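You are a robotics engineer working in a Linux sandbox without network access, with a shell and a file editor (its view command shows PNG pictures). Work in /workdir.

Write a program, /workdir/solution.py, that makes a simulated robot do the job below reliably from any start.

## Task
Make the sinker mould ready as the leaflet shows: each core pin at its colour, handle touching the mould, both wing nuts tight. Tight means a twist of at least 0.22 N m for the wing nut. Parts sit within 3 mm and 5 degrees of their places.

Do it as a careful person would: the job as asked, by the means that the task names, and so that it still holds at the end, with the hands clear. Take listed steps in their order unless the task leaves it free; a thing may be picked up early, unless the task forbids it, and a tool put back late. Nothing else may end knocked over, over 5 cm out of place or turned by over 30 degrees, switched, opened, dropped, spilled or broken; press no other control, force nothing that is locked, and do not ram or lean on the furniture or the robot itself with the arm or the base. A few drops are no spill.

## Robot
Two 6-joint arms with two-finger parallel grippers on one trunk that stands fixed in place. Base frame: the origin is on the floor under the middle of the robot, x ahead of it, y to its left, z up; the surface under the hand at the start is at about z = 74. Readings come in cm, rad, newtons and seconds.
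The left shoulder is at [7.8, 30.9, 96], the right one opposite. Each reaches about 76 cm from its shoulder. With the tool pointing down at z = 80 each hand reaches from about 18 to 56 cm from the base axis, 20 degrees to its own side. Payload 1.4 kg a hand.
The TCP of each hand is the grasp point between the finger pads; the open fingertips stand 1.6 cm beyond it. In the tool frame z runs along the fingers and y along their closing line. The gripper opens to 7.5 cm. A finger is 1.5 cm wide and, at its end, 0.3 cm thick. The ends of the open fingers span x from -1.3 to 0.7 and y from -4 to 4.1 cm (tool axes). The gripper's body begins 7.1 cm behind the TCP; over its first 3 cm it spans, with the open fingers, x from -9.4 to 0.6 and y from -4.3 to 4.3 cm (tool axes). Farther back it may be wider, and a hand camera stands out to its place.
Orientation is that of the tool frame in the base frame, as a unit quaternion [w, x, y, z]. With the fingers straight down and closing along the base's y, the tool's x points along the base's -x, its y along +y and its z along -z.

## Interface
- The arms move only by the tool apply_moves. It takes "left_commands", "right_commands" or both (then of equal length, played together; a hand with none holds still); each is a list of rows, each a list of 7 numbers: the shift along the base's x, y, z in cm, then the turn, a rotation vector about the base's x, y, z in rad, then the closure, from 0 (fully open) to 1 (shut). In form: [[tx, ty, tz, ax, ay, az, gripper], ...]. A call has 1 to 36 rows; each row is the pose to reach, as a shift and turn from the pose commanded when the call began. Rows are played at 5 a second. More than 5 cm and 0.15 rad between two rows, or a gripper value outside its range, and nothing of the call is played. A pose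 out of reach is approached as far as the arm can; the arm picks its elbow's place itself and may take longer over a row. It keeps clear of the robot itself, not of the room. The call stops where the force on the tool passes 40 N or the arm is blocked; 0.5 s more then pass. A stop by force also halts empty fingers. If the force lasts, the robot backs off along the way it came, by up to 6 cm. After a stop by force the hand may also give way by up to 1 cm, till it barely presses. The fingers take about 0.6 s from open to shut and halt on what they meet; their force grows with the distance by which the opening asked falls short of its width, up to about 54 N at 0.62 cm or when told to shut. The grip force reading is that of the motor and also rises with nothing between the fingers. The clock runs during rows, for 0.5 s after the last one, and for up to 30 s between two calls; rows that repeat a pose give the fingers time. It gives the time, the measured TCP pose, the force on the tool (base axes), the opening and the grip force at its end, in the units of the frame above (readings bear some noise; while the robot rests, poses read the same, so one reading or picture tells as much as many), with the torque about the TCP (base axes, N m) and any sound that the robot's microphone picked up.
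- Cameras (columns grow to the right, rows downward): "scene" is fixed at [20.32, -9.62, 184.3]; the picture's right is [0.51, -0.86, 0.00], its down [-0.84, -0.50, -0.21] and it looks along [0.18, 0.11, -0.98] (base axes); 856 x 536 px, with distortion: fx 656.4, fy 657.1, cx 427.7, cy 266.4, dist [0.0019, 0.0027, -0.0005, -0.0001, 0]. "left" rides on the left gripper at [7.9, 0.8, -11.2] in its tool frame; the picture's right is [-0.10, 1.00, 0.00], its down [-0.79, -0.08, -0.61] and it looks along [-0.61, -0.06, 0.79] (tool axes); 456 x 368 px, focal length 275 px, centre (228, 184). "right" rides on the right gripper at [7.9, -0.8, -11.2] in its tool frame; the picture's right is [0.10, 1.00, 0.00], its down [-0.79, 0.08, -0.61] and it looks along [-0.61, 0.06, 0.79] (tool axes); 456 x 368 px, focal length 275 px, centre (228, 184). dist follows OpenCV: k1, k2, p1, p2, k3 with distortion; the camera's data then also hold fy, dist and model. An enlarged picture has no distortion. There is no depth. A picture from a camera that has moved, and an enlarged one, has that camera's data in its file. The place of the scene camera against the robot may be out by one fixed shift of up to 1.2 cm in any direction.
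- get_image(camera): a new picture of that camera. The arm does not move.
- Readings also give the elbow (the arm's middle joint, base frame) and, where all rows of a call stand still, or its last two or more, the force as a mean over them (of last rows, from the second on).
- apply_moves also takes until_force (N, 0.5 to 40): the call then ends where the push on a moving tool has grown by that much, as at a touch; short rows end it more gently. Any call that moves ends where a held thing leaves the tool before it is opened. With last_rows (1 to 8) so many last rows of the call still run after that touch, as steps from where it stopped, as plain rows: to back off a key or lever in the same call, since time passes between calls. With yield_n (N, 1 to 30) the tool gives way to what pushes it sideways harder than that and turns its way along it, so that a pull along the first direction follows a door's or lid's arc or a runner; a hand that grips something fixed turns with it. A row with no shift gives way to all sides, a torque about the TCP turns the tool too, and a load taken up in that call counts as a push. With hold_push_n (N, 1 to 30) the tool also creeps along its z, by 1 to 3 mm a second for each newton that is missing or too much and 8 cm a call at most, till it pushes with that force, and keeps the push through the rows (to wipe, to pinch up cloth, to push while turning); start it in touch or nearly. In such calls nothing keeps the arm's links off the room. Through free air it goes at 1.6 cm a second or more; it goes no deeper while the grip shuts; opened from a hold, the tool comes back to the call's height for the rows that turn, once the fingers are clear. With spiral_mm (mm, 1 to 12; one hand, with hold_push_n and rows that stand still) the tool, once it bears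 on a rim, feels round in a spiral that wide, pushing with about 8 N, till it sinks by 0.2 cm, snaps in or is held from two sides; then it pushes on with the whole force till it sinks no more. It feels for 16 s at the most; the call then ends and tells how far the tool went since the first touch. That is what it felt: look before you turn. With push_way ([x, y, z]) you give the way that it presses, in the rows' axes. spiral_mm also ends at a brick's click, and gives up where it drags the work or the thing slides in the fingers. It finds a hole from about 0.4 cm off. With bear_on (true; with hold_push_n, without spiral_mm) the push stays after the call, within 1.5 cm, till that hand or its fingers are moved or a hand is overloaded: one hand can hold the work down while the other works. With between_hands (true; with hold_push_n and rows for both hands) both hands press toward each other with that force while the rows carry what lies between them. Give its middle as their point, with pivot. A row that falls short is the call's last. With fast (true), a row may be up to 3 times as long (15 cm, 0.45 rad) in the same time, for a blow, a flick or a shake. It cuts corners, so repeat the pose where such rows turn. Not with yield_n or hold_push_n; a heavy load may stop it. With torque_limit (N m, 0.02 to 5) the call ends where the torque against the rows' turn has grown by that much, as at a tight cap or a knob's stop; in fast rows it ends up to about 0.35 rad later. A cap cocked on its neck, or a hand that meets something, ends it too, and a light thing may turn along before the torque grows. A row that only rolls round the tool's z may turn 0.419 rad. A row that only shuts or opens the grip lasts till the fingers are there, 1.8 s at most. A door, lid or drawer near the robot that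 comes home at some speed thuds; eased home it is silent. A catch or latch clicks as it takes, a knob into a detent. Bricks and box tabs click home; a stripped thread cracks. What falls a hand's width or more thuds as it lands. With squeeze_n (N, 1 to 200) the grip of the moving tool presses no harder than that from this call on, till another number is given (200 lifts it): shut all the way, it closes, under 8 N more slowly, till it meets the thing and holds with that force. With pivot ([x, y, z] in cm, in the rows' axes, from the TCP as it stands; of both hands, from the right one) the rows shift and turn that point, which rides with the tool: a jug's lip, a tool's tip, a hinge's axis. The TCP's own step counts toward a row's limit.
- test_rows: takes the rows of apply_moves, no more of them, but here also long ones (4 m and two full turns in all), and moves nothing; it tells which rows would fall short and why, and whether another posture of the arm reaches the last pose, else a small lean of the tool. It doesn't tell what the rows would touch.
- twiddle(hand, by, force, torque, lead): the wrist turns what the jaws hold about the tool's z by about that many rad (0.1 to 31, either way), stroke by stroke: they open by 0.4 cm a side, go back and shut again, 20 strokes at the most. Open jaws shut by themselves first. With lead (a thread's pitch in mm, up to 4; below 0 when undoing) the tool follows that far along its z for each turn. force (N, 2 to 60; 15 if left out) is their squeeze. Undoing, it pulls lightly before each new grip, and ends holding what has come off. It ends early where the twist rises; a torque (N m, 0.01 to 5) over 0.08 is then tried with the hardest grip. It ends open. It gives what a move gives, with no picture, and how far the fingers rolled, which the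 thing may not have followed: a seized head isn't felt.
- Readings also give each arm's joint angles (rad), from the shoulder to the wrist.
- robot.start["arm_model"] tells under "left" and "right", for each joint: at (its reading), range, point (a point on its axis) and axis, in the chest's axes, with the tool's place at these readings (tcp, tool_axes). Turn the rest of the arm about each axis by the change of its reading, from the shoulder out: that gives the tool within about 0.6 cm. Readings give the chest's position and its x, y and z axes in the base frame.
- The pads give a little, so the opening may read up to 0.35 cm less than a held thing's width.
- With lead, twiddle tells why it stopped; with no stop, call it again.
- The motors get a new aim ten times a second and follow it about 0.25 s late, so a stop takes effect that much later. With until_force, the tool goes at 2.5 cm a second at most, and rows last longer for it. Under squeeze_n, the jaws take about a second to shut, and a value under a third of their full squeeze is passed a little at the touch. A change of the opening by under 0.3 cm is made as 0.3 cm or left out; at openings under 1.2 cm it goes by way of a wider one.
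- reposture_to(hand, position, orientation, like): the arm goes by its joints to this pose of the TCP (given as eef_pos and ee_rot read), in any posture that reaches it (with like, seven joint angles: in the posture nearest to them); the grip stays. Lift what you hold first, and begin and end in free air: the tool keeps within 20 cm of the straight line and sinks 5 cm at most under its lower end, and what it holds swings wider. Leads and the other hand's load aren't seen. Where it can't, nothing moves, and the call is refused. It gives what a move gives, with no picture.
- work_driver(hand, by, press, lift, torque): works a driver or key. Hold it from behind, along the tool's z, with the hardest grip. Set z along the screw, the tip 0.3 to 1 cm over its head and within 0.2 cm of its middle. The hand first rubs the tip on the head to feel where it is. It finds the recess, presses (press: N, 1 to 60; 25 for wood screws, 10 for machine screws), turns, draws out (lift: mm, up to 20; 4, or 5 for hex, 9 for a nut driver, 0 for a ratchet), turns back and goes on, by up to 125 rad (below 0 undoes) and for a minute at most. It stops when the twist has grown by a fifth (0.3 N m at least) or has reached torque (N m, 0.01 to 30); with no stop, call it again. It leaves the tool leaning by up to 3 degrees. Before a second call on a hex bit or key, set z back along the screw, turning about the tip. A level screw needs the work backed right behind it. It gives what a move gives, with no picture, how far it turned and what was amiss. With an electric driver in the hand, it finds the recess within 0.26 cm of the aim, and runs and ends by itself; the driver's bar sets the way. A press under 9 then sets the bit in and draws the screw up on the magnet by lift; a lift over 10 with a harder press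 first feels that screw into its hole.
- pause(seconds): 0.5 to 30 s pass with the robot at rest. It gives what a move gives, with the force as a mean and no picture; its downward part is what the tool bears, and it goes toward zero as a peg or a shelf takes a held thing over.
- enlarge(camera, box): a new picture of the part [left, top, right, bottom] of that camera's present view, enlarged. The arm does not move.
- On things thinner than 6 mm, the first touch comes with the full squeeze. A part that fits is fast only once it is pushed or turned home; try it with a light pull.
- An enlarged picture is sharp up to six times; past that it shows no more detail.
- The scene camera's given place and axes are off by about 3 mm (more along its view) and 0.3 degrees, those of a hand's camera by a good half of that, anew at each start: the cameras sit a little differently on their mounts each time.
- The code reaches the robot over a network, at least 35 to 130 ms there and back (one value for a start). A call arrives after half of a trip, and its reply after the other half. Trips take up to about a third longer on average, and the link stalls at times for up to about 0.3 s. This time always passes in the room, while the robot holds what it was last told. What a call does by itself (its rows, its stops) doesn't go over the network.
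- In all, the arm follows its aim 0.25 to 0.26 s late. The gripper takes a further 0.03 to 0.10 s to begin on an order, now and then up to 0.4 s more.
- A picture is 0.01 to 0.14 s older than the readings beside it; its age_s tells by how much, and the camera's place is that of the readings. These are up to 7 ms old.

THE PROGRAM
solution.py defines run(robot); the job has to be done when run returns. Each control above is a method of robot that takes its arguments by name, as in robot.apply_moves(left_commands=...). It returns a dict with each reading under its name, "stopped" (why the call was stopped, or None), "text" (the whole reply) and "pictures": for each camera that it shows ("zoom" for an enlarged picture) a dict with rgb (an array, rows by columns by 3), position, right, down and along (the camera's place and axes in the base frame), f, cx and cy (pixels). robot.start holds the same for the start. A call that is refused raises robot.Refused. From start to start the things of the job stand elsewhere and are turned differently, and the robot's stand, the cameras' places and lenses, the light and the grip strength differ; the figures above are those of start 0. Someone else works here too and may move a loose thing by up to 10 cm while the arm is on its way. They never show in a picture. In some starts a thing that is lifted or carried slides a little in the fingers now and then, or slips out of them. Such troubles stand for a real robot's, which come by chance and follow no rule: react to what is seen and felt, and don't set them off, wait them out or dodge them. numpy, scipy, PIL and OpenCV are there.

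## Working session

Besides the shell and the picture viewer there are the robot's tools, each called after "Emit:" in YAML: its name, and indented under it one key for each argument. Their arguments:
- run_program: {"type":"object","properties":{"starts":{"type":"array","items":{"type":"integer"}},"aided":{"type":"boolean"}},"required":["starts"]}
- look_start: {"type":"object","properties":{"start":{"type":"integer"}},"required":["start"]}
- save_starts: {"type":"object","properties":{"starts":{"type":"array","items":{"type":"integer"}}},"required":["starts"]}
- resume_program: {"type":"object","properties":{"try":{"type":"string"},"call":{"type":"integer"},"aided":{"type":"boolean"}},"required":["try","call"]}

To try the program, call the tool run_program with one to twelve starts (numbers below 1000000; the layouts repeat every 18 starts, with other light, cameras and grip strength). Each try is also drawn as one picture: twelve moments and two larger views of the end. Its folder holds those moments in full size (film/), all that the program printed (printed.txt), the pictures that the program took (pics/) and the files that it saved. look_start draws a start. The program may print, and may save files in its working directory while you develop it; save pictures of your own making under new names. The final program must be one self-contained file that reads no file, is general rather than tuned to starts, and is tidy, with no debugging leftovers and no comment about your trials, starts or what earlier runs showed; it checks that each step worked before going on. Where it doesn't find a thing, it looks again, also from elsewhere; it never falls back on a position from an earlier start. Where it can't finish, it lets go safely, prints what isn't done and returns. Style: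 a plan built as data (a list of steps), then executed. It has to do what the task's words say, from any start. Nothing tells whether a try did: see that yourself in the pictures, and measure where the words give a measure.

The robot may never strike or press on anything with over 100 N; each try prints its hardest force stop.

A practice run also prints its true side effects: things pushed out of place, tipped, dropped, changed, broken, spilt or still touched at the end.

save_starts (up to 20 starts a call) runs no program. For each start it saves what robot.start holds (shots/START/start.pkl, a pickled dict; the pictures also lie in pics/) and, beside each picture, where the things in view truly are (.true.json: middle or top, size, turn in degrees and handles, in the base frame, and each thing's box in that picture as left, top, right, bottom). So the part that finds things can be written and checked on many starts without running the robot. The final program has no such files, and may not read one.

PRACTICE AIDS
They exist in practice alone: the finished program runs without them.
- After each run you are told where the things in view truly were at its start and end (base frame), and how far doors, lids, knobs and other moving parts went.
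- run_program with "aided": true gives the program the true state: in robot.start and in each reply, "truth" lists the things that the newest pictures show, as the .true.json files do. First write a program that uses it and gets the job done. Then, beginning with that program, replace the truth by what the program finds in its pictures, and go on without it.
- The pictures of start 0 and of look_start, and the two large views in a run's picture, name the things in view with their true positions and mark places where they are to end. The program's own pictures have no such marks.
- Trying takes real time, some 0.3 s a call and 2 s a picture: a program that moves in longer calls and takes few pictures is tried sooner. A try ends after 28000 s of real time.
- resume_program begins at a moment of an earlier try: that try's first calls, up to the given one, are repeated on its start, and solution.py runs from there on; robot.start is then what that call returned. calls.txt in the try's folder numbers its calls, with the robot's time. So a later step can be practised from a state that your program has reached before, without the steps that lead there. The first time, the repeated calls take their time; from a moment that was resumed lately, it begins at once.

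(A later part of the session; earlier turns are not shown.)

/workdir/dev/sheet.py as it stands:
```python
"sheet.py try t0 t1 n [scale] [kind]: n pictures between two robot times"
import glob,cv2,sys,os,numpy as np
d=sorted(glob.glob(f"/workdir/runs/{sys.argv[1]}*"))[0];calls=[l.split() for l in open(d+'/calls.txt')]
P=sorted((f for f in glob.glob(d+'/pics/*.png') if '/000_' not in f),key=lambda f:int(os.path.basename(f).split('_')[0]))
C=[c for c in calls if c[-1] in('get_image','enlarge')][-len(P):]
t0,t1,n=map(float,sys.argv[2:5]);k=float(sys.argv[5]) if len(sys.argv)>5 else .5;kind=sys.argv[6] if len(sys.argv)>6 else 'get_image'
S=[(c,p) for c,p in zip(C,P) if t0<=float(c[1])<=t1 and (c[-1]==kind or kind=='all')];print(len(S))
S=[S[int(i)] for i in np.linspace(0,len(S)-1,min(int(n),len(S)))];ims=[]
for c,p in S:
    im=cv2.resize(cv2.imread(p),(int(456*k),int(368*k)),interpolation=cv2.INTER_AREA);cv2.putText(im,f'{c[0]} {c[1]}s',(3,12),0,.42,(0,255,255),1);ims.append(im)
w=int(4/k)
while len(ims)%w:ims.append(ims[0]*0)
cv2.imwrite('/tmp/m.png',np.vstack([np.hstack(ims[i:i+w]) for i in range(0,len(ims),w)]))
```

View /tmp/m.png

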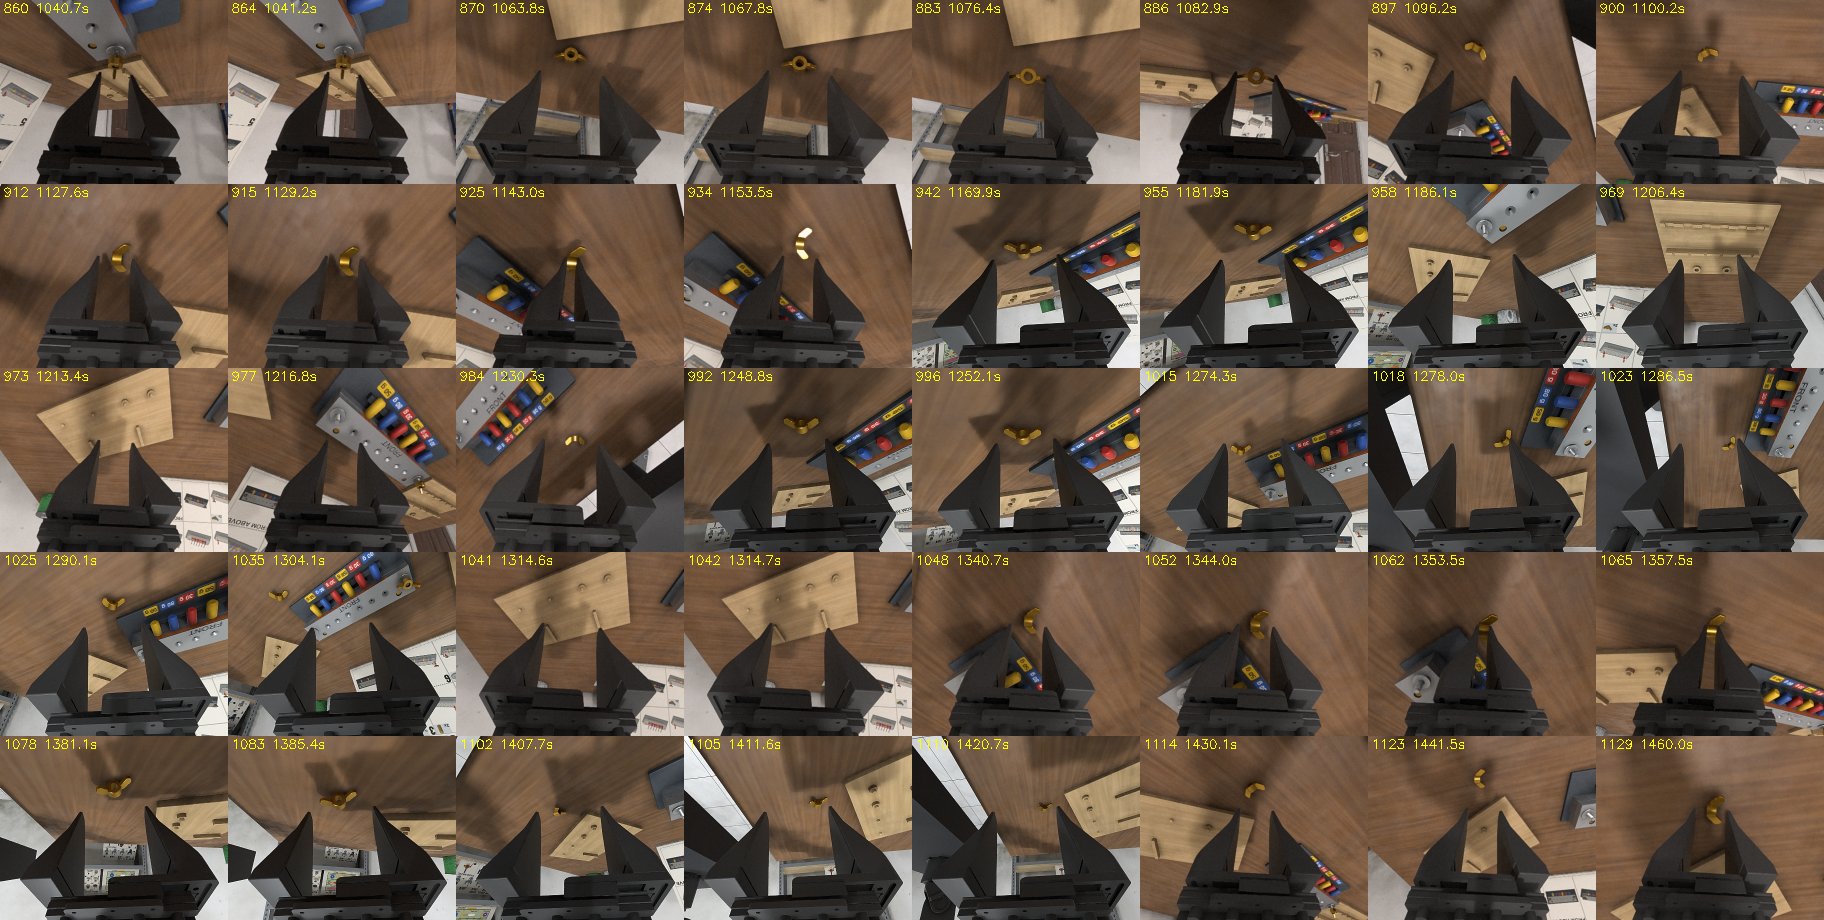

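```bash
cd /workdir/dev; cat p80_work.py
```

```text
# ---------------------------------------------------------------- looking at the bench

SURVEY = ((44, 20, 99, -15, 15), (44, 40, 99, 10, 15), (36, 42, 98, 15, 3), (37, 16, 98, -25, 3))
LOOK_AGAIN = ((50, 30, 97, 0, 22), (44, 8, 95, -35, 20), (38, 50, 97, 35, 10), (28, 28, 95, 0, 0), (28, 8, 93, -45, 0))
PARK = (27, 48, 97, 30, 5)
TRAVEL = 87.0


class OutOfSight(Trouble):
    """No camera can be brought to look at a place."""


class Bench:
    """The arms, and what is known of the things before them."""

    def __init__(self, robot):
        self.robot, self.belief = robot, Belief()
        self.arms = {hand: Arm(robot, self.belief, hand) for hand in SIDE}
        self.mould = Fixture(self.belief, 'mould', MOULD, TABLE + BLOCK)
        self.pin_board = Fixture(self.belief, 'pin board', PIN_BOARD, TABLE)
        self.clamp_board = Fixture(self.belief, 'clamp board', CLAMP_BOARD, TABLE)
        self.fixtures = (self.mould, self.pin_board, self.clamp_board)
        self.parts, self.active, self.holding, self.held = [], None, None, None
        self.last_seen, self.origins, self.leaflet = vec(45, 0, TABLE), {}, flat(85, 0, TABLE, -math.pi / 2)

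    def things(self, but=None):
        """(shape, frame) of all that is known, bar one thing and what is in the hand."""
        known = [f for f in self.fixtures if f.found] + [p for p in self.parts if p is not self.holding]
        return [(thing.shape, thing.T) for thing in known if thing is not but]

    def obstacles(self, but=None):
        return self.things(but) + [(LEAFLET, self.leaflet)]

    def in_view(self, arm, but=None):
        """All that may hide a thing from the arm's camera."""
        carried_along = [(self.holding.shape, arm.tool() @ self.held)] if self.holding not in (None, but) else []
        return [arm.gripper()] + carried_along + self.things(but)

    def first_solid(self, points, but=None):
        """The first of the points that lies in the table or in one of the large things."""
        inside = [shape.distances(T, points) <= 0 for shape, T in self.things(but) if shape.radius > 10]
        return points[np.any(inside + [points[:, 2] <= TABLE], axis=0).argmax()]

    def floor_under(self, point, but=None):
        """The height of the surface that bears a part at a point."""
        for board, nests in ((self.pin_board, HOLDERS), (self.clamp_board, np.subtract(WASHER_PEGS, WASHER_THICK / 2 * EZ))):
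            for nest in apply(board.T, nests):
                if board.found and norm((nest - point)[:2]) < 0.7:
                    return nest[2]
        column = np.outer(np.arange(TABLE + 4.625, TABLE - 0.1, -0.05), EZ) + point * (1, 1, 0)
        return float(np.median([self.first_solid(column + 0.6 * S[:3, 0], but)[2] for S in SPINS[::5]])) + 0.025

    def nearest_fixture(self, point):
        return min((f for f in self.fixtures if f.found), key=lambda f: norm(f.T[:3, 3] - point))

    # Getting about.

    def raised(self, arm, T):
        """T at travelling height, drawn in toward the shoulder as far as it has to be. A heavy thing is kept low and near."""
        heavy, inward = arm.payload > HEAVY, (shoulder(arm.hand) - T[:3, 3]) * (1, 1, 0)
        T = shifted(T, max(0.0, TRAVEL - 2 * heavy - T[2, 3]) * EZ)
        for d in np.array([0, 0.7, 1.5, 2.5, 4]) + heavy * np.clip(norm(inward) - 48, 0, 5):
            if strain(arm, shifted(T, d * unit(inward))) < math.inf:
                return shifted(T, d * unit(inward))
        return T

    def park(self, arm):
        arm.swing_to(self.raised(arm, arm.tool()), posed(arm.hand, *PARK))
        if self.active is arm:
            self.active = None

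    def travel(self, arm, T):
        """Brings the arm to T over everything, once the other arm is out of the way."""
        if self.active not in (None, arm):
            self.park(self.active)
        if self.active is None:
            arm.resync()  # A stop of either arm resets the commanded poses of both.
        self.active = arm
        start = arm.tool()
        way = gap(T, start)
        near = norm(way[:2]) < 1.5 and norm(way[3:]) < 0.2
        via = [self.raised(arm, end) for end in (start, T) if end[2, 3] < TRAVEL - (3 if arm.payload > HEAVY else 0.5) and not near]
        arm.swing_to(*via, T)

    def vantage(self, arm, point, distance, bearing=0.0):
        """A tool frame from which the camera has a clear view of a point, turned by about bearing degrees."""
        to = point - shoulder(arm.hand)
        options = []
        for turn, lean, far in itertools.product((0, 20, -20), (0, 10, 20, 30, 40), (0, 3, 7, 12)):
            R = rot(EZ * (math.atan2(to[1], to[0]) + rad(bearing + turn))) @ rot(-EY * rad(lean)) @ DOWN
            T = frame(point - R @ (arm.eye()[:3, 3] + (distance + far) * vec(-0.35, 0, 0.94)), R)
            if T[2, 3] > TABLE + 9.5:
                options.append((strain(arm, T) + far / 4 + abs(turn) / 20, len(options), T))
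        for cost, _, T in sorted(options, key=lambda option: option[:2]):
            if cost < math.inf and clearance(T, arm.width, self.obstacles()) > 1:
                return cost, T
        return math.inf, None

    def go_and_see(self, point, distance, bearing=0.0, arm=None):
        """Takes a picture of a point with the arm that does it best, and returns that arm."""
        options = [(*self.vantage(a, point, distance, bearing), a) for a in ([arm] if arm else self.arms.values())]
        cost, T, arm = min(options, key=lambda option: option[0] + (option[2] is not self.active))
        if cost == math.inf:
            raise OutOfSight('no view of %s' % np.round(point))
        self.travel(arm, T)
        self.look(arm)
        return arm

    # Fixtures.

    def look(self, arm, close=None):
        """Takes a picture, and corrects the belief by the fixtures in it. Tells which of them it saw.

        close is a point and a size for an enlarged picture as well."""
        arm.views, arm.seen = [arm.picture()] + ([arm.zoom(*close)] if close else []), []
        for fixture in sorted(self.fixtures, key=lambda f: norm(f.T[:3, 3] - arm.tool()[:3, 3])):
            if fixture.found and (not arm.seen or arm.tool()[2, 3] > TRAVEL):
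                self.sees(arm, fixture)
        return arm.seen

    def sees(self, arm, fixture):
        """Whether a fixture shows in the pictures of the arm's last look. If so, they correct the belief."""
        fitted = fixture not in arm.seen and fixture.measure(arm, arm.views, self.in_view(arm, fixture))
        if fitted:
            fixture.accept(arm, fitted)
            arm.seen.append(fixture)
        return fixture in arm.seen

    def overview(self, arm):
        """The arm's last picture, with a mask of what the hand hides."""
        view = arm.wide.moved(arm.camera())
        return view, cv2.dilate(silhouette(view, *arm.gripper()), np.ones((7, 7)))

    def survey(self, arm, poses):
        """Overviews from above."""
        pictures = []
        for pose in poses:
            self.travel(arm, posed(arm.hand, *pose))
            self.look(arm)
            arm.check_mount(arm.wide)
            pictures.append(self.overview(arm))
        return pictures

    def sweeps(self, near):
        """Sets of overviews, taken as they are asked for: first round a point, then of the whole bench."""
        with contextlib.suppress(OutOfSight):
            yield [self.overview(self.go_and_see(near, 32, bearing)) for bearing in (30, -30)]
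        for poses in (SURVEY, LOOK_AGAIN):
            for arm in sorted(self.arms.values(), key=lambda a: -SIDE[a.hand] * near[1]):
                yield self.survey(arm, poses)

    def locate(self, fixture, arm, pictures):
        """Finds a fixture in the pictures and makes sure of it from nearer by."""
        taken = [f.T for f in self.fixtures if f.found and f is not fixture]
        sketch = SKETCHES['closed mould'] if fixture.closed else fixture.sketch

        def free(x, y):
            return functools.reduce(np.logical_and, [np.hypot(x - T[0, 3], y - T[1, 3]) > 18 for T in taken], x > 32)

        guesses = [sketch_search(view, hidden, sketch, fixture.z, free) for view, hidden in pictures]
        for _, guess in sorted(guesses, key=lambda g: -g[0])[:3]:
            fixture.found = False
            T = self.vantage(arm, guess[:3, 3], 36)[1]
            if T is None:
                continue
            self.travel(arm, T)
            view = arm.picture()
            guess = sketch_search(*self.overview(arm), sketch, fixture.z, free)[1]
            fits = []
            for turn in (0, 4, -4, 8, -8):
                fixture.forget(guess @ flat(0, 0, 0, rad(turn)))
                fits.append(fixture.measure(arm, [view], self.in_view(arm, fixture)))
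            fitted = max(filter(None, fits), key=lambda f: f.quality * math.sqrt(f.count), default=None)
            if fitted and fitted.count > 90:
                fixture.forget(fitted.T)
                fixture.accept(arm, fitted)
                return True
        return False

    def find(self, arm, *fixtures):
        """Searches for fixtures with this arm, and with the other and from other sides if need be."""
        for poses in (SURVEY, LOOK_AGAIN):
            for seeker in sorted(self.arms.values(), key=lambda a: a is not arm):
                pictures = self.survey(seeker, poses)
                for fixture in fixtures:
                    if not fixture.found and self.locate(fixture, seeker, pictures):
                        self.calibrate(seeker, fixture)
                if all(fixture.found for fixture in fixtures):
                    return
        raise Trouble('the %s could not be found' % next(f.name for f in fixtures if not f.found))

    def calibrate(self, arm, fixture):
        """Looks at a fixture from several sides."""
        for x, distance, bearing in ((0, 30, 40), (6, 19, 0), (0, 26, -40), (-6, 19, 10)):
            with contextlib.suppress(OutOfSight):
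                self.go_and_see(apply(fixture.T, (x, 0, 0)), distance, bearing, arm)

    def find_leaflet(self):
        """Finds the leaflet that stands behind the mould, so that the hands keep off it."""
        self.leaflet = self.mould.T @ frame((0, 15, -BLOCK))
        for bearing in (0, 25, -25):
            arm = self.go_and_see(apply(self.mould.T, (0, 9, 0)), 40, bearing)
            view, hidden = self.overview(arm)
            T = sketch_search(view, hidden, SKETCHES['leaflet'], TABLE, lambda x, y: (x > self.mould.T[0, 3]) & (abs(y) < 40))[1]
            seen = sight(view, self.in_view(arm), LEAFLET, T, spread_of((1.5, 1.5, 0.2), (0.3, 0.3, 4)), 1.5)
            if seen.quality > 0.6 and seen.count > 50:
                self.leaflet = seen.T
                return

    def check_fixtures(self, fixtures):
        """Searches anew for those of the fixtures that do not show where they were."""
        for fixture in fixtures:
            looks = (self.go_and_see(apply(fixture.T, -2.5 * EY), *view) for view in ((32, 0), (36, 30), (36, -30)))
            if not any(self.sees(arm, fixture) for arm in looks):
                last, fixture.found = fixture.T, False
                try:
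                    self.find(self.active, fixture)
                except Trouble:
                    fixture.forget(last, vec(2, 2, rad(8)))
                    fixture.found = True
                    raise

    def top_is_off(self):
        """From now on all of the clamp board shows."""
        self.clamp_board.shape, self.clamp_board.sketch = BARE_BOARD, SKETCHES['bare board']

    # Loose parts.

    def add_part(self, name, T, spread):
        self.parts.append(Part(name, self.nearest_fixture(T[:3, 3]), T, spread))
        return self.parts[-1]

    def settled(self, part, seen):
        """The sighting, put right by the surface that the part rests on if it lies in a pose of rest."""
        T, floor = seen.T, self.floor_under(apply(seen.T, part.shape.solids[0].middle), part)
        for rest in part.kind.rests:
            tip = righting(part.kind, rest, T)
            miss = vec(floor + rest[2, 3] - T[2, 3], tip[0], tip[1])
            S = seen.spread[2:5, 2:5] + np.diag([0.12, rad(2), rad(2)]) ** 2
            if miss @ np.linalg.solve(S, miss) < 12:
                gain = seen.spread[:, 2:5] @ np.linalg.inv(S)
                return seen._replace(T=nudge(T, gain @ miss), spread=seen.spread - gain @ seen.spread[2:5])
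        return seen

    def close_up(self, arm, part):
        view = arm.zoom(part.middle(), CLOSE_UPS[part.name]) if part.shape.radius < 10 else arm.wide.moved(arm.camera())
        return view, self.in_view(arm, part)

    def observe(self, arm, part, reach=0.7):
        """Corrects a part's pose from where the arm last looked. Tells whether the part is there."""
        view, others = self.close_up(arm, part)
        spread = part.spread + part.anchor.doubt(arm, part.middle())
        seen = sight(view, others, part.shape, part.T, spread, reach)
        if seen.quality < 0.75:
            wider = sight(view, others, part.shape, part.T, spread + spread_of(0.4, 2), reach + 0.7)
            seen = wider if wider.quality > seen.quality + 0.12 else seen
        if seen.count < 20 or (seen.quality < 0.55 and outlined(view, part.shape, seen.T, others) < 0.65):
            return False
        part.put(part.anchor, *self.settled(part, seen)[:2])
        return True

    def decoys(self, view, look):
        """A mask of where known things show that may pass for a part with this look."""
        known = [(LEAFLET, self.leaflet), (LABELS, self.mould.T)] + [(STRIPE, part.T) for part in self.parts if part.name == 'top']
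        known = known[:1 if look is ANY else None] + [(part.shape, part.T) for part in self.parts if part.kind.look is look]
        width = 2 * round(0.45 * view.f / (view.camera[2, 3] - TABLE)) + 1
        return cv2.dilate(np.max([silhouette(view, shape, T) for shape, T in known], axis=0), np.ones((width, width)))

    def has_room(self, shape, T):
        """Whether a part can lie so, for the table, the other parts and what of the mould may pass for it."""
        core = shape.solids[0]
        others = [(part.shape, part.T) for part in self.parts] + [(MOULD if shape is TOP else LABELS, self.mould.T)]
        room = min(other.distances(at, apply(T, core.middle[None]))[0] for other, at in others)
        return room > -0.5 * core.distance(core.middle) and apply(T, shape.points)[:, 2].min() > TABLE - 1

    def leads(self, pictures, name, near):
        """Points of surfaces over which a part of this name may show, bar known things; the most promising first."""
        found, look = [], KINDS[name].look
        for view, hidden in pictures:
            hidden = hidden | self.decoys(view, look)
            if name == 'top':
                sketched = sketch_search(view, hidden | silhouette(view, MOULD, self.mould.T), SKETCHES['top'], TABLE, lambda x, y: x > 20, 90)
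                guesses = [sketched] + [(0.8, T) for T in stripes(view, hidden, TABLE + 1)]
                marks = [(score, view.project(T[:3, 3] + TOP_THICK * EZ)) for score, T in guesses]
            else:
                marks = rings(view, hidden) if name == 'washer' else spots(view, hidden, look)
            for strength, pixel in marks:
                ray = view.on_level(pixel, TABLE + 0.8) - view.camera[:3, 3]
                point = self.first_solid(view.camera[:3, 3] - 0.8 * EZ + np.outer(np.linspace(0.5, 1.01, 120), ray))
                if 20 < point[0] < 82 and abs(point[1]) < 72:
                    found.append((strength / (1 + norm((point - near)[:2]) / 30), point))
        points = [part.middle() for part in self.parts if part.kind.look is look]
        known = len(points)
        for _, point in sorted(found, key=lambda f: -f[0]):
            if all(norm((point - other)[:2]) > (2 if i < known else 3) for i, other in enumerate(points)):
                points.append(point)
        return points[known:]

    def guesses(self, arm, point, names):
        """A view round a point of a surface, and the likeliest (name, pose) of a part that lies there."""
        if names == ['top']:
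            view, hidden = self.overview(arm)
            T = sketch_search(view, hidden, SKETCHES['top'], point[2], lambda x, y: np.hypot(x - point[0], y - point[1]) < 10, 90)[1]
            tips = [frame((0, -2.8, 0.9), rot(EX * rad(angle))) @ frame((0, 2.8, -0.9)) for angle in (0, 22, -22)]
            poses = [T @ flat(x, 0, 0, turn) @ tip for x in (0, 3, -3) for turn in (0, math.pi) for tip in tips[:2]]
            poses += [T @ tip for z in (0.5, 3, 5.5) for T in stripes(view, hidden, TABLE + z) for tip in tips if norm((T[:3, 3] - point)[:2]) < 13]
            return view, [('top', T) for T in poses]
        view = arm.zoom(point + 0.8 * EZ, max(CLOSE_UPS[name] for name in names) + 2)
        look = KINDS[names[0]].look
        hidden = self.decoys(view, look)
        ranked = [(score, name, T) for name in names
                  for score, T in match(view, hidden, KINDS[name].shape, look, likely_poses(KINDS[name], point), 2.2)[:8]]
        return view, [(name, T) for _, name, T in sorted(ranked, key=lambda r: -r[0])]

    def recognise(self, point, names):
        """Looks at a place from two sides, and gives the part of one of these names that lies there, or None."""
        arm, views, guesses, large = None, [], [], names == ['top']
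        for bearing in (28, -28):
            if guesses and not large:
                point = apply(guesses[0][1], KINDS[guesses[0][0]].shape.solids[0].middle)
            point = vec(*point[:2], self.floor_under(point))
            arm = self.go_and_see(point, 34 if large else 18, bearing, arm)
            view, likely = self.guesses(arm, point, names)
            guesses += [(name, T, len(views)) for name, T in likely]
            views.append((view, self.in_view(arm)))
        best, found = 0.0, None
        for name, T, first in guesses:
            shape, seen, fits = KINDS[name].shape, Sighting(T, spread_of((1.0, 1.0, 1.0 if large else 0.5), 15), 0, 0), []
            for turn, reach in enumerate((1.3 if large else 0.2, 1.3, 1.0, 1.0)):
                seen = sight(*views[(first + turn) % 2], shape, seen.T, seen.spread + spread_of(0.15, 0.5), reach)
                fits.append(seen)
            score, count = fits[2].quality * fits[3].quality, fits[2].count + fits[3].count
            likely = score > 0.5 and count > 400 if large else score > 0.3
            if likely and score * math.sqrt(count) > best and self.has_room(shape, seen.T):
                best, found = score * math.sqrt(count), (name, seen)
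        if found is None:
            return None
        part = self.add_part(found[0], found[1].T, found[1].spread)
        part.put(part.anchor, *self.settled(part, found[1])[:2])
        return part

    def loose(self, name):
        return [part for part in self.parts if part.name == name and not part.home]

    def missing(self, name):
        return STOCK[name] - sum(part.name == name for part in self.parts)

    def hunt(self, name, near, count):
        """Searches the bench, beginning near a point, for so many more parts of this name."""
        look, left = KINDS[name].look, self.missing(name) - count
        for pictures in self.sweeps(near) if count else ():
            for point in self.leads(pictures, name, near)[:4]:
                if all(norm((point - p.middle())[:2]) > 2 for p in self.parts if p.kind.look is look):
                    with contextlib.suppress(OutOfSight):
                        self.recognise(point, [other for other in KINDS if KINDS[other].look is look and self.missing(other)])
                if self.missing(name) <= left:
                    return

    def refind(self, part):
        """Forgets a part's pose, and looks for it afresh: where it was, then all round."""
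        self.parts.remove(part)
        self.last_seen = part.middle()
        with contextlib.suppress(OutOfSight):
            found = self.recognise(self.last_seen, [part.name])
            if found:
                found.confirmed = norm(found.middle() - self.last_seen) < 0.5
                return
        self.hunt(part.name, self.last_seen, 1)

    def expect(self, arm, name, T, spread):
        """The part, if it shows where it is kept."""
        part = self.add_part(name, T, spread)
        if not self.observe(arm, part):
            self.parts.remove(part)

    def stock_pins(self):
        board = self.pin_board
        for slots in (SLOTS[:3], SLOTS[3:]):
            arm = self.go_and_see(board.T[:3, :3] @ vec(slots[1][0, 3], -2, 2) + board.T[:3, 3], 24, arm=self.arms['left'])
            for slot in slots:
                handle = apply(board.T @ slot, np.outer(np.linspace(-2.5, -0.6, 9), EZ))
                colour = paint_at(arm.wide.moved(arm.camera()), handle)
                if colour:
                    self.expect(arm, colour + ' pin', board.T @ slot, spread_of((0.1, 0.3, 0.1), 2, board.T))
        arm = self.go_and_see(apply(board.T, (0, 6, 2)), 22, arm=self.arms['left'])
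        for at in HOLDERS:
            self.expect(arm, 'dowel', board.T @ frame(at + 1.4 * EZ), spread_of((0.08, 0.08, 0.03), 2))

    def stock_clamps(self):
        board = self.clamp_board
        arm = self.go_and_see(apply(board.T, (-3, 1, 2)), 30, arm=self.arms['right'])
        self.expect(arm, 'top', board.T @ TOP_REST, spread_of((0.4, 0.4, 0.1), (0.5, 0.5, 2)))
        if self.missing('top'):
            self.top_is_off()
        for at in WASHER_PEGS:
            self.expect(arm, 'washer', board.T @ frame(at), spread_of(0.1, 1))

    def read_labels(self):
        """The colour of each groove's label."""
        for bearing in (0, 25, -25):
            arm = self.go_and_see(apply(self.mould.T, (0, -5, -2)), 26, bearing)
            face = np.array([(x, y, 0) for x in np.linspace(-1.1, 1.1, 9) for y in (-0.55, -0.3, 0, 0.3)])
            colours = [paint_at(arm.wide.moved(arm.camera()), apply(self.mould.T, label_place(i) + face), 0.05) for i in range(6)]
            if all(colours.count(colour) == STOCK[colour + ' pin'] for colour in TINTS):
                return colours
        raise Trouble('the labels could not be read')

    def take_stock(self):
        """Finds the fixtures and the parts, and gives the labels' colours."""
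        left, right = self.arms['left'], self.arms['right']
        self.parts = []
        for arm in (left, right):
            arm.resync()
            self.park(arm)
        self.find(right, self.mould, self.clamp_board)
        self.find_leaflet()
        colours = self.read_labels()
        self.stock_clamps()
        self.find(left, self.pin_board)
        self.calibrate(left, self.mould)
        self.origins = {fixture.name: fixture.T for fixture in self.fixtures}
        self.stock_pins()
        for name, kind in KINDS.items():
            self.hunt(name, (self.pin_board if kind.name in ('dowel', 'pin') else self.clamp_board).T[:3, 3], self.missing(name))
        return colours
```

```bash
cd /workdir/runs; for r in 063 066 073 074; do echo == $r; grep -H -E "^[a-z ]+[a-z0-9]: " ${r}_*/printed.txt | grep -v -E "tip in|pushed to" | cut -c1-190 | head -40; done
```

```text
== 063
063_start218/printed.txt:top on the mould: not as it should be: red pin in groove 4
063_start218/printed.txt:red pin in groove 4: the red pin is not where it was
063_start221/printed.txt:left nut on its stud: the nut is not where it was
063_start223/printed.txt:top on the mould: stopped in row 5 (right hand): the held thing left the tool; the commanded pose is now the measured one
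063_start224/printed.txt:right nut on its stud: the fingers closed to 0.0 cm on the nut
== 066
== 073
== 074
074_start612/printed.txt:right nut tight: the nut is not on its stud
074_start614/printed.txt:sliding the mould: the fingers missed their hold
074_start614/printed.txt:sliding the mould: it is not where it was
074_start614/printed.txt:right nut on its stud: the nut is not where it was
074_start620/printed.txt:right nut on its stud: stopped in row 3 (left hand): the force on the tool passed its limit at 40 N (the readings are from after the stop); the commanded pose is now
074_start620/printed.txt:right nut on its stud: the left arm fell short of its pose
074_start620/printed.txt:right nut on its stud: stopped in row 18 (right hand): the arm was blocked (arm near the robot's body); the commanded pose is now the measured one
074_start620/printed.txt:right nut on its stud: the fingers closed to 0.0 cm on the nut
074_start620/printed.txt:right nut on its stud: the fingers closed to 0.0 cm on the nut
074_start620/printed.txt:right nut on its stud: stopped in row 9 (right hand): the held thing left the tool; the commanded pose is now the measured one
074_start622/printed.txt:left nut on its stud: the nut is not where it was
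```

```bash
cd /workdir/dev; cat p70_parts.py
```

```text
# ---------------------------------------------------------------- loose parts and how to hold them

FLIP = frame(R=rot(EX * math.pi))
SPINS = [frame(R=rot(EZ * a)) for a in np.radians(np.arange(0, 360, 15))]
HUB, TIPS = 1.66, 4.12
PAINTS = {'red': vec(1, -1.5, 0.5, 0, 0), 'yellow': BRASS, 'blue': vec(-1, 0, 1, 0, 0)}

# A pinch: the point between the pads and the closing direction in the part's frame, the width there,
# the depths to which the fingertips may pass that point, and a cost.
Pinch = namedtuple('Pinch', 'point closing width depths cost')
# A kind of part. alike are the turns that leave it the same. rests are its poses on a level surface, the one in
# which it is fitted first; it finds its way to them from as far off as sway (degrees). leans are other poses.
# It is fitted with one of its pinches; the makeshifts only serve to bring it to the table.
Kind = namedtuple('Kind', 'name shape look mass alike rests sway pinches makeshifts leans', defaults=[[], []])


def all_round(point, width, depths):
    return [Pinch(vec(*point), S[:3, 1], width, depths, 0) for S in SPINS]


def resting(shape, tilt, roll=0.0):
    """The shape's pose on a level surface at z = 0, tipped about its x axis and rolled about its z (degrees)."""
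    R = rot(EX * rad(tilt)) @ rot(EZ * rad(roll))
    return frame((0, 0, -(shape.points @ R[2]).min()), R)


def top_pinches():
    pinches = []
    for slant in np.radians([0, 8, -8, 14, -14, 19, -19, 24, -24, 29, -29, 34, -34]):
        c, s = math.cos(slant), abs(math.sin(slant))
        depth = abs(2.8 * s - 0.7 * c) + 0.5 if slant else 0.55
        cost = 0.6 + 3 * abs(abs(slant) - rad(14)) if slant else 0
        pinches += across((0, 0, 0.7), rot(EX * slant)[:, 1], 5.6 * c + 1.4 * s, (depth,), cost)
    return pinches


def across(point, closing, width, depths, cost):
    """A pinch, with the hand either way round."""
    return [Pinch(vec(*point), way * closing, width, depths, cost) for way in (-1, 1)]


def nut_kind():
    hub = [pinch for a in (0, 12, -12, 24, -24) for pinch in across((0, 0, 0.65), rot(EZ * rad(a))[:, 1], HUB, (0.55,), abs(a) / 60)]
    tips = [pinch for a in (0, 8, -8) for pinch in across((0, 0, 1.27), rot(EZ * rad(a))[:, 0], TIPS, (0.9, 0.65, 0.42), 1 + abs(a) / 10)]
    wings = [pinch for x in (-1.75, 1.75) for pinch in across((x, 0, 1.4), EY, 0.32, (0.6,), 3)]
    faces = [pinch for y in (-0.62, 0.62) for pinch in across((0, y, 0.54), EZ, 1.08, (0.38, 0.17), 3)]
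    rests = [resting(NUT, *turns) for turns in ((0, 0), (90, 0), (90, 20), (90, -20), (128, 0))]
    leans = [resting(NUT, tilt, roll) for tilt in (22, 45, 68, 110, 150, 180) for roll in range(0, 180, 30)]
    return Kind('nut', NUT, BRASS, 0.02, SPINS[::12], rests, 28, hub, tips + wings + faces, leans)


SPOOL = SPINS + [FLIP @ spin for spin in SPINS]
KINDS = {
    'dowel': Kind('dowel', DOWEL, BRASS, 0.02, SPOOL, [resting(DOWEL, 0), resting(DOWEL, 90)], 8,
                  all_round((0, 0, 0.85), 1.0, (0.7, 0.42)) + all_round((0, 0, -0.85), 1.0, (0.7, 0.42)), across((0, 0, 0), EZ, 2.8, (0.42,), 3)),
    'washer': Kind('washer', WASHER, ANY, 0.01, SPOOL, [resting(WASHER, 0)], 20, all_round((0, 0, 0), 2.2, (0.6, 0.42, 0.2, 0.08))),
    'nut': nut_kind(),
    'top': Kind('top', TOP, GREY, 0.54, SPINS[:1], [resting(TOP, 0)], 0, top_pinches()),
    **{colour + ' pin': Kind('pin', shape, PAINTS[colour], 0.01, SPINS, [resting(shape, 93)], 4, all_round((0, 0, -1.35), 1.44, (0.65, 0.45)),
                             [pinch._replace(cost=3) for pinch in all_round((0, 0, 1.2), 2 * SHAFTS[colour], (0.45,))])
       for colour, shape in PINS.items()}}

# The spans of close-ups. That of the washer is wide enough for the two edges of its chamfer to merge.
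CLOSE_UPS = {name: 10 if name == 'washer' else 2 * kind.shape.radius + 2.5 for name, kind in KINDS.items()}
STOCK = {name: 1 if name == 'top' else 2 for name in KINDS}


class Part:
    """A loose thing. Its pose is kept against a fixture's, so that it follows corrections of that.

    It is confirmed once a search has shown it to lie where it was thought to; a poor view of it then raises no doubt."""

    def __init__(self, name, anchor, T, spread):
        self.name, self.kind, self.shape = name, KINDS[name], KINDS[name].shape
        self.home = self.confirmed = False
        self.put(anchor, T, spread)

    def put(self, anchor, T, spread):
        self.anchor, self.local, self.spread = anchor, inv(anchor.T) @ T, spread

    @property
    def T(self):
        return self.anchor.T @ self.local

    def middle(self):
        return apply(self.T, self.shape.solids[0].middle)


Sighting = namedtuple('Sighting', 'T spread quality count')


def sight(view, others, shape, T, spread, reach=0.0):
    """Fits a part in a view, looking for it up to reach cm to the side."""
    start = None
    if reach:
        pixels = reach * view.f / norm(T[:3, 3] - view.camera[:3, 3])
        start = slide(view, shape, T, pixels, others, max(1.0, pixels / 16))[0]
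    fitted = fit([view], shape, T, spread, others, (10, 6, 4, 3, 3), start, 0.4 if shape.radius < 10 else 0.05)
    return Sighting(fitted.T, np.linalg.inv(np.linalg.inv(spread) + fitted.information), fitted.quality, fitted.count)


def righting(kind, rest, T):
    """The least turn that tips a part from its pose T into a pose of rest."""
    ups = np.array([T[:3, :3] @ alike[:3, :3] @ rest[2, :3] for alike in kind.alike])
    return rotvec(turn_between(ups[ups[:, 2].argmax()], EZ))


def standing(shape, R, spot):
    """The shape, turned so, with its lowest point at the height of a spot and its middle over it."""
    return frame(spot - np.r_[R[:2, :3] @ shape.solids[0].middle, (shape.points @ R[2, :3]).min()], R)


def at_rest(kind, rest, T, spot):
    """The pose in which a part comes to rest at a spot from its pose T."""
    return standing(kind.shape, rot(righting(kind, rest, T)) @ T[:3, :3], spot)


def likely_poses(kind, at):
    """Poses in which a part may lie with its middle over a point of a level surface."""
    return [standing(kind.shape, spin @ rest, at) for rest in kind.rests + kind.leans
            for spin in SPINS[:1 if abs(rest[2, 2]) > 0.99 and kind.alike is SPOOL else None]]


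def tool_for(point, closing, lean, depth):
    """The tool frame that holds a point between the pads, leaning about the closing direction.

    The lowest corner of the fingertips passes the point by depth."""
    down = unit(closing * closing[2] - EZ)
    z = rot(-closing * lean) @ down
    s, c = abs(math.sin(lean)), math.cos(lean)
    x = max(0.0, FINGER_FRONT - depth / (s + c)) * min(1.0, abs(lean) / rad(20))
    in_tool = vec(math.copysign(x, lean), 0, FINGER[0, 0] - (depth - (FINGER_FRONT - x) * s) / c)
    R = np.array([np.cross(closing, z), closing, z]).T
    return frame(point - R @ in_tool, R)


def way_out(T):
    """The steepest way up that leads along the fingers' faces."""
    return unit(EZ - T[:3, 1] * T[2, 1])


def strain(arm, T):
    """How awkward a tool frame is for the arm; infinite where it can't take it."""
    q = inverse(arm.hand, T)[0]
    if q[2] < rad(-62):
        return math.inf
    q = q - arm.error()
    if (q < LOWEST + 0.05).any() or (q > HIGHEST - 0.02).any() or q[2] < rad(-55):
        return math.inf
    return (max(0, -25 - deg(q[2])) / 17) ** 2 + (tilt_of(T @ FLIP) / rad(35)) ** 2 + (q[5] / rad(110)) ** 4 + (q[4] / rad(50)) ** 2


def clearance(T, width, things, floor=TABLE):
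    """The least distance of the hand from the table and from (shape, frame) pairs."""
    skin = gripper_skin(round(width, 1))
    P = apply(T, skin[:, :3])
    least = P[:, 2] - floor
    low = P[:, 2] < TABLE + 9
    for shape, at in things:
        if norm(at[:3, 3] - T[:3, 3]) < shape.radius + 16:
            least[low] = np.minimum(least[low], shape.distances(at, P[low]))
    return float((least - skin[:, 3]).min())


def crowding(T, width, things, spare):
    """The cost of the hand's nearness to things, and the opening to use: the widest that has as much room."""
    options = []
    for extra in spare:
        opening = min(width + extra, JAWS)
        room = clearance(T, opening, things)
        options.append((math.inf if room < -0.04 else 3 * max(0.0, 0.4 - room) + 0.4 * (spare[0] - extra), opening))
        if room > 0.4:
            break
    return min(options)


Move = namedtuple('Move', 'cost arm pick width opening goal release')
HOVER = 3.5


def placings(arm, held, goals, width, things):
    """The best of the (frame, cost) goals for a part held so (its frame in the tool's): cost, goal, opening to let go."""
    ranked = []
    for i, (goal, cost) in enumerate(goals):
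        T = goal @ inv(held)
        cost += strain(arm, T) + max(0.0, deg(tilt_of(T @ FLIP)) - 38) / 3 if T[2, 2] < -0.55 else math.inf
        if cost < math.inf and strain(arm, shifted(T, 0.6 * HOVER * EZ)) < math.inf:
            ranked.append((cost, i, T))
    best = (math.inf, None, None)
    for cost, i, T in sorted(ranked, key=lambda r: r[:2]):
        if cost >= best[0]:
            break
        crowd, opening = crowding(T, width, things, (1.4, 0.8))
        middle = goals[i][0][:3, 3]
        sightline = middle + np.outer(np.arange(2, 6, 0.4), unit(apply(T, arm.eye()[:3, 3]) - middle))
        crowd += 2 * max(0.0, 0.6 - min(shape.distances(at, sightline).min() for shape, at in things))
        if cost + crowd < best[0]:
            best = (cost + crowd, goals[i][0], opening)
    return best


def blindness(arm, held):
    """The cost of holding the top so that it hides the mould's front from the hand's camera."""
    _, y, z = apply(inv(held), arm.eye()[:3, 3])
    return 15 * max(0.0, (y + 2.8) / (z - TOP_THICK) - 0.3)


def best_move(arms, kind, pose, goals, things, bound=math.inf, firm=False):
    """The cheapest way for one of the arms to take a part from its pose to a goal.

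    goals gives the (frame, cost) pairs for a way of holding the part."""
    picks = []
    for pinch in kind.pinches + kind.makeshifts * (not firm):
        closing = pose[:3, :3] @ pinch.closing
        if abs(closing[2]) > 0.65:
            continue
        for lean in np.radians([-42, -35, -25, -12, 0, 8, 16, 24, 30, 36, 42, 46]):
            for rank, depth in enumerate(pinch.depths):
                T = tool_for(apply(pose, pinch.point), closing, lean, depth)
                for arm in arms:
                    cost = strain(arm, T) + pinch.cost + 0.5 * rank
                    cost += 5 * sum(norm(way[:3]) < 2 and norm(way[3:]) < 0.15 for way in (gap(T, failed) for failed in arm.failed))
                    if cost < bound and T[2, 2] < -0.6:
                        picks.append((cost, len(picks), arm, T, pinch))
    best, known = None, {}
    for cost, _, arm, T, pinch in sorted(picks, key=lambda p: p[:2]):
        if cost >= bound:
            break
        held = inv(T) @ pose
        key = (arm.hand, pinch.width, *np.round(held[:3, :3] if kind.name == 'top' else held[:3, 2], 2).ravel(), *np.round(held[:3, 3], 1))
        if key not in known:
            known[key] = placings(arm, held, goals(held), pinch.width, things), held
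        cost += known[key][0][0] + (blindness(arm, held) if firm and kind.name == 'top' else 0)
        if cost >= bound or strain(arm, shifted(T, HOVER * way_out(T))) == math.inf:
            continue
        if clearance(T, pinch.width + 0.2, [(kind.shape, pose)], 0) < -0.02:
            continue
        crowd, opening = crowding(T, pinch.width, things, (2.4, 1.7, 1.1, 0.7))
        if cost + crowd < bound:
            (_, goal, release), like = known[key]
            bound = cost + crowd
            best = Move(bound, arm, T, pinch.width, opening, goal @ inv(like) @ held, release)
    return best


def set_downs(kind, rest, spot, seat, held):
    """The (frame, cost) goals from which a part that is held so comes to a rest at a spot, the liker its seat the better."""
    tip, goals = righting(kind, rest, DOWN @ held[:3, :3]), []
    for sway in {min(norm(tip), rad(kind.sway) * share) for share in (0, 0.5, 1)}:
        R = rot(tip - unit(tip) * sway) @ DOWN @ held[:3, :3]
        for spin in SPINS:
            pose = standing(kind.shape, spin[:3, :3] @ R, spot)
            axis = 0 if kind.name == 'top' else 2
            askew = 1 - pose[:3, axis] @ seat[:3, axis] if kind.name in ('top', 'pin') else 0
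            goals.append((pose, 4 * askew + 1.2 * (sway / rad(kind.sway + 1)) ** 2))
    return goals


Route = namedtuple('Route', 'cost move stop')
STOP = 4.0


def best_route(arms, kind, pose, seats, spots, things, stops, bound=math.inf):
    """The cheapest way to one of the (frame, cost) seats with up to so many stops on the table: its cost and first move,
    and the pose in which the part lies after that if it is a stop."""
    move = best_move(arms, kind, pose, lambda held: seats, things, bound, firm=True)
    best = move and Route(move.cost, move, None)
    for spot in spots if 0 < stops <= len(kind.rests) else []:
        bound, rest = best.cost if best else bound, kind.rests[stops - 1]
        move = best_move(arms, kind, pose, functools.partial(set_downs, kind, rest, spot, seats[0][0]), things, bound - STOP - 1)
        if move:
            stop = at_rest(kind, rest, move.goal, spot)
            onward = best_route(arms, kind, stop, seats, spots, things, stops - 1, bound - STOP - move.cost)
            best = Route(move.cost + STOP + onward.cost, move, stop) if onward else best
    return best
```

```bash
cd /workdir/dev; python sheet.py 074_start620 1375 1720 48 0.5 all; sed -n 1070,1135p ../runs/074_start620/calls.txt | awk '{printf "%s %s %s;", $1,$2,substr($4,1,3)}'
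```

```text
102
1070 1363.8 app;1071 1366.1 app;1072 1366.9 rep;1073 1367.0 get;1074 1367.1 enl;1075 1374.4 app;1076 1375.2 rep;1077 1381.0 app;1078 1381.1 get;1079 1381.2 enl;1080 1382.9 app;1081 1384.1 app;1082 1385.3 app;1083 1385.4 get;1084 1385.6 enl;1085 1387.2 app;1086 1387.3 get;1087 1387.4 enl;1088 1388.7 app;1089 1389.9 app;1090 1391.1 app;1091 1392.3 app;1092 1393.5 app;1093 1394.7 app;1094 1395.9 app;1095 1397.1 app;1096 1398.8 app;1097 1399.6 app;1098 1401.2 app;1099 1403.4 app;1100 1404.2 rep;1101 1407.6 app;1102 1407.7 get;1103 1407.8 enl;1104 1411.5 app;1105 1411.6 get;1106 1411.7 enl;1107 1417.1 app;1108 1417.2 get;1109 1420.6 app;1110 1420.7 get;1111 1425.8 app;1112 1426.6 rep;1113 1430.0 app;1114 1430.1 get;1115 1430.3 enl;1116 1433.9 app;1117 1434.0 get;1118 1434.2 enl;1119 1437.2 app;1120 1438.4 app;1121 1440.6 app;1122 1441.4 rep;1123 1441.5 get;1124 1441.6 enl;1125 1457.6 app;1126 1457.7 get;1127 1457.8 enl;1128 1459.9 app;1129 1460.0 get;1130 1460.1 enl;1131 1461.5 app;1132 1461.6 get;1133 1461.7 enl;1134 1463.0 app;1135 1464.2 app;
```

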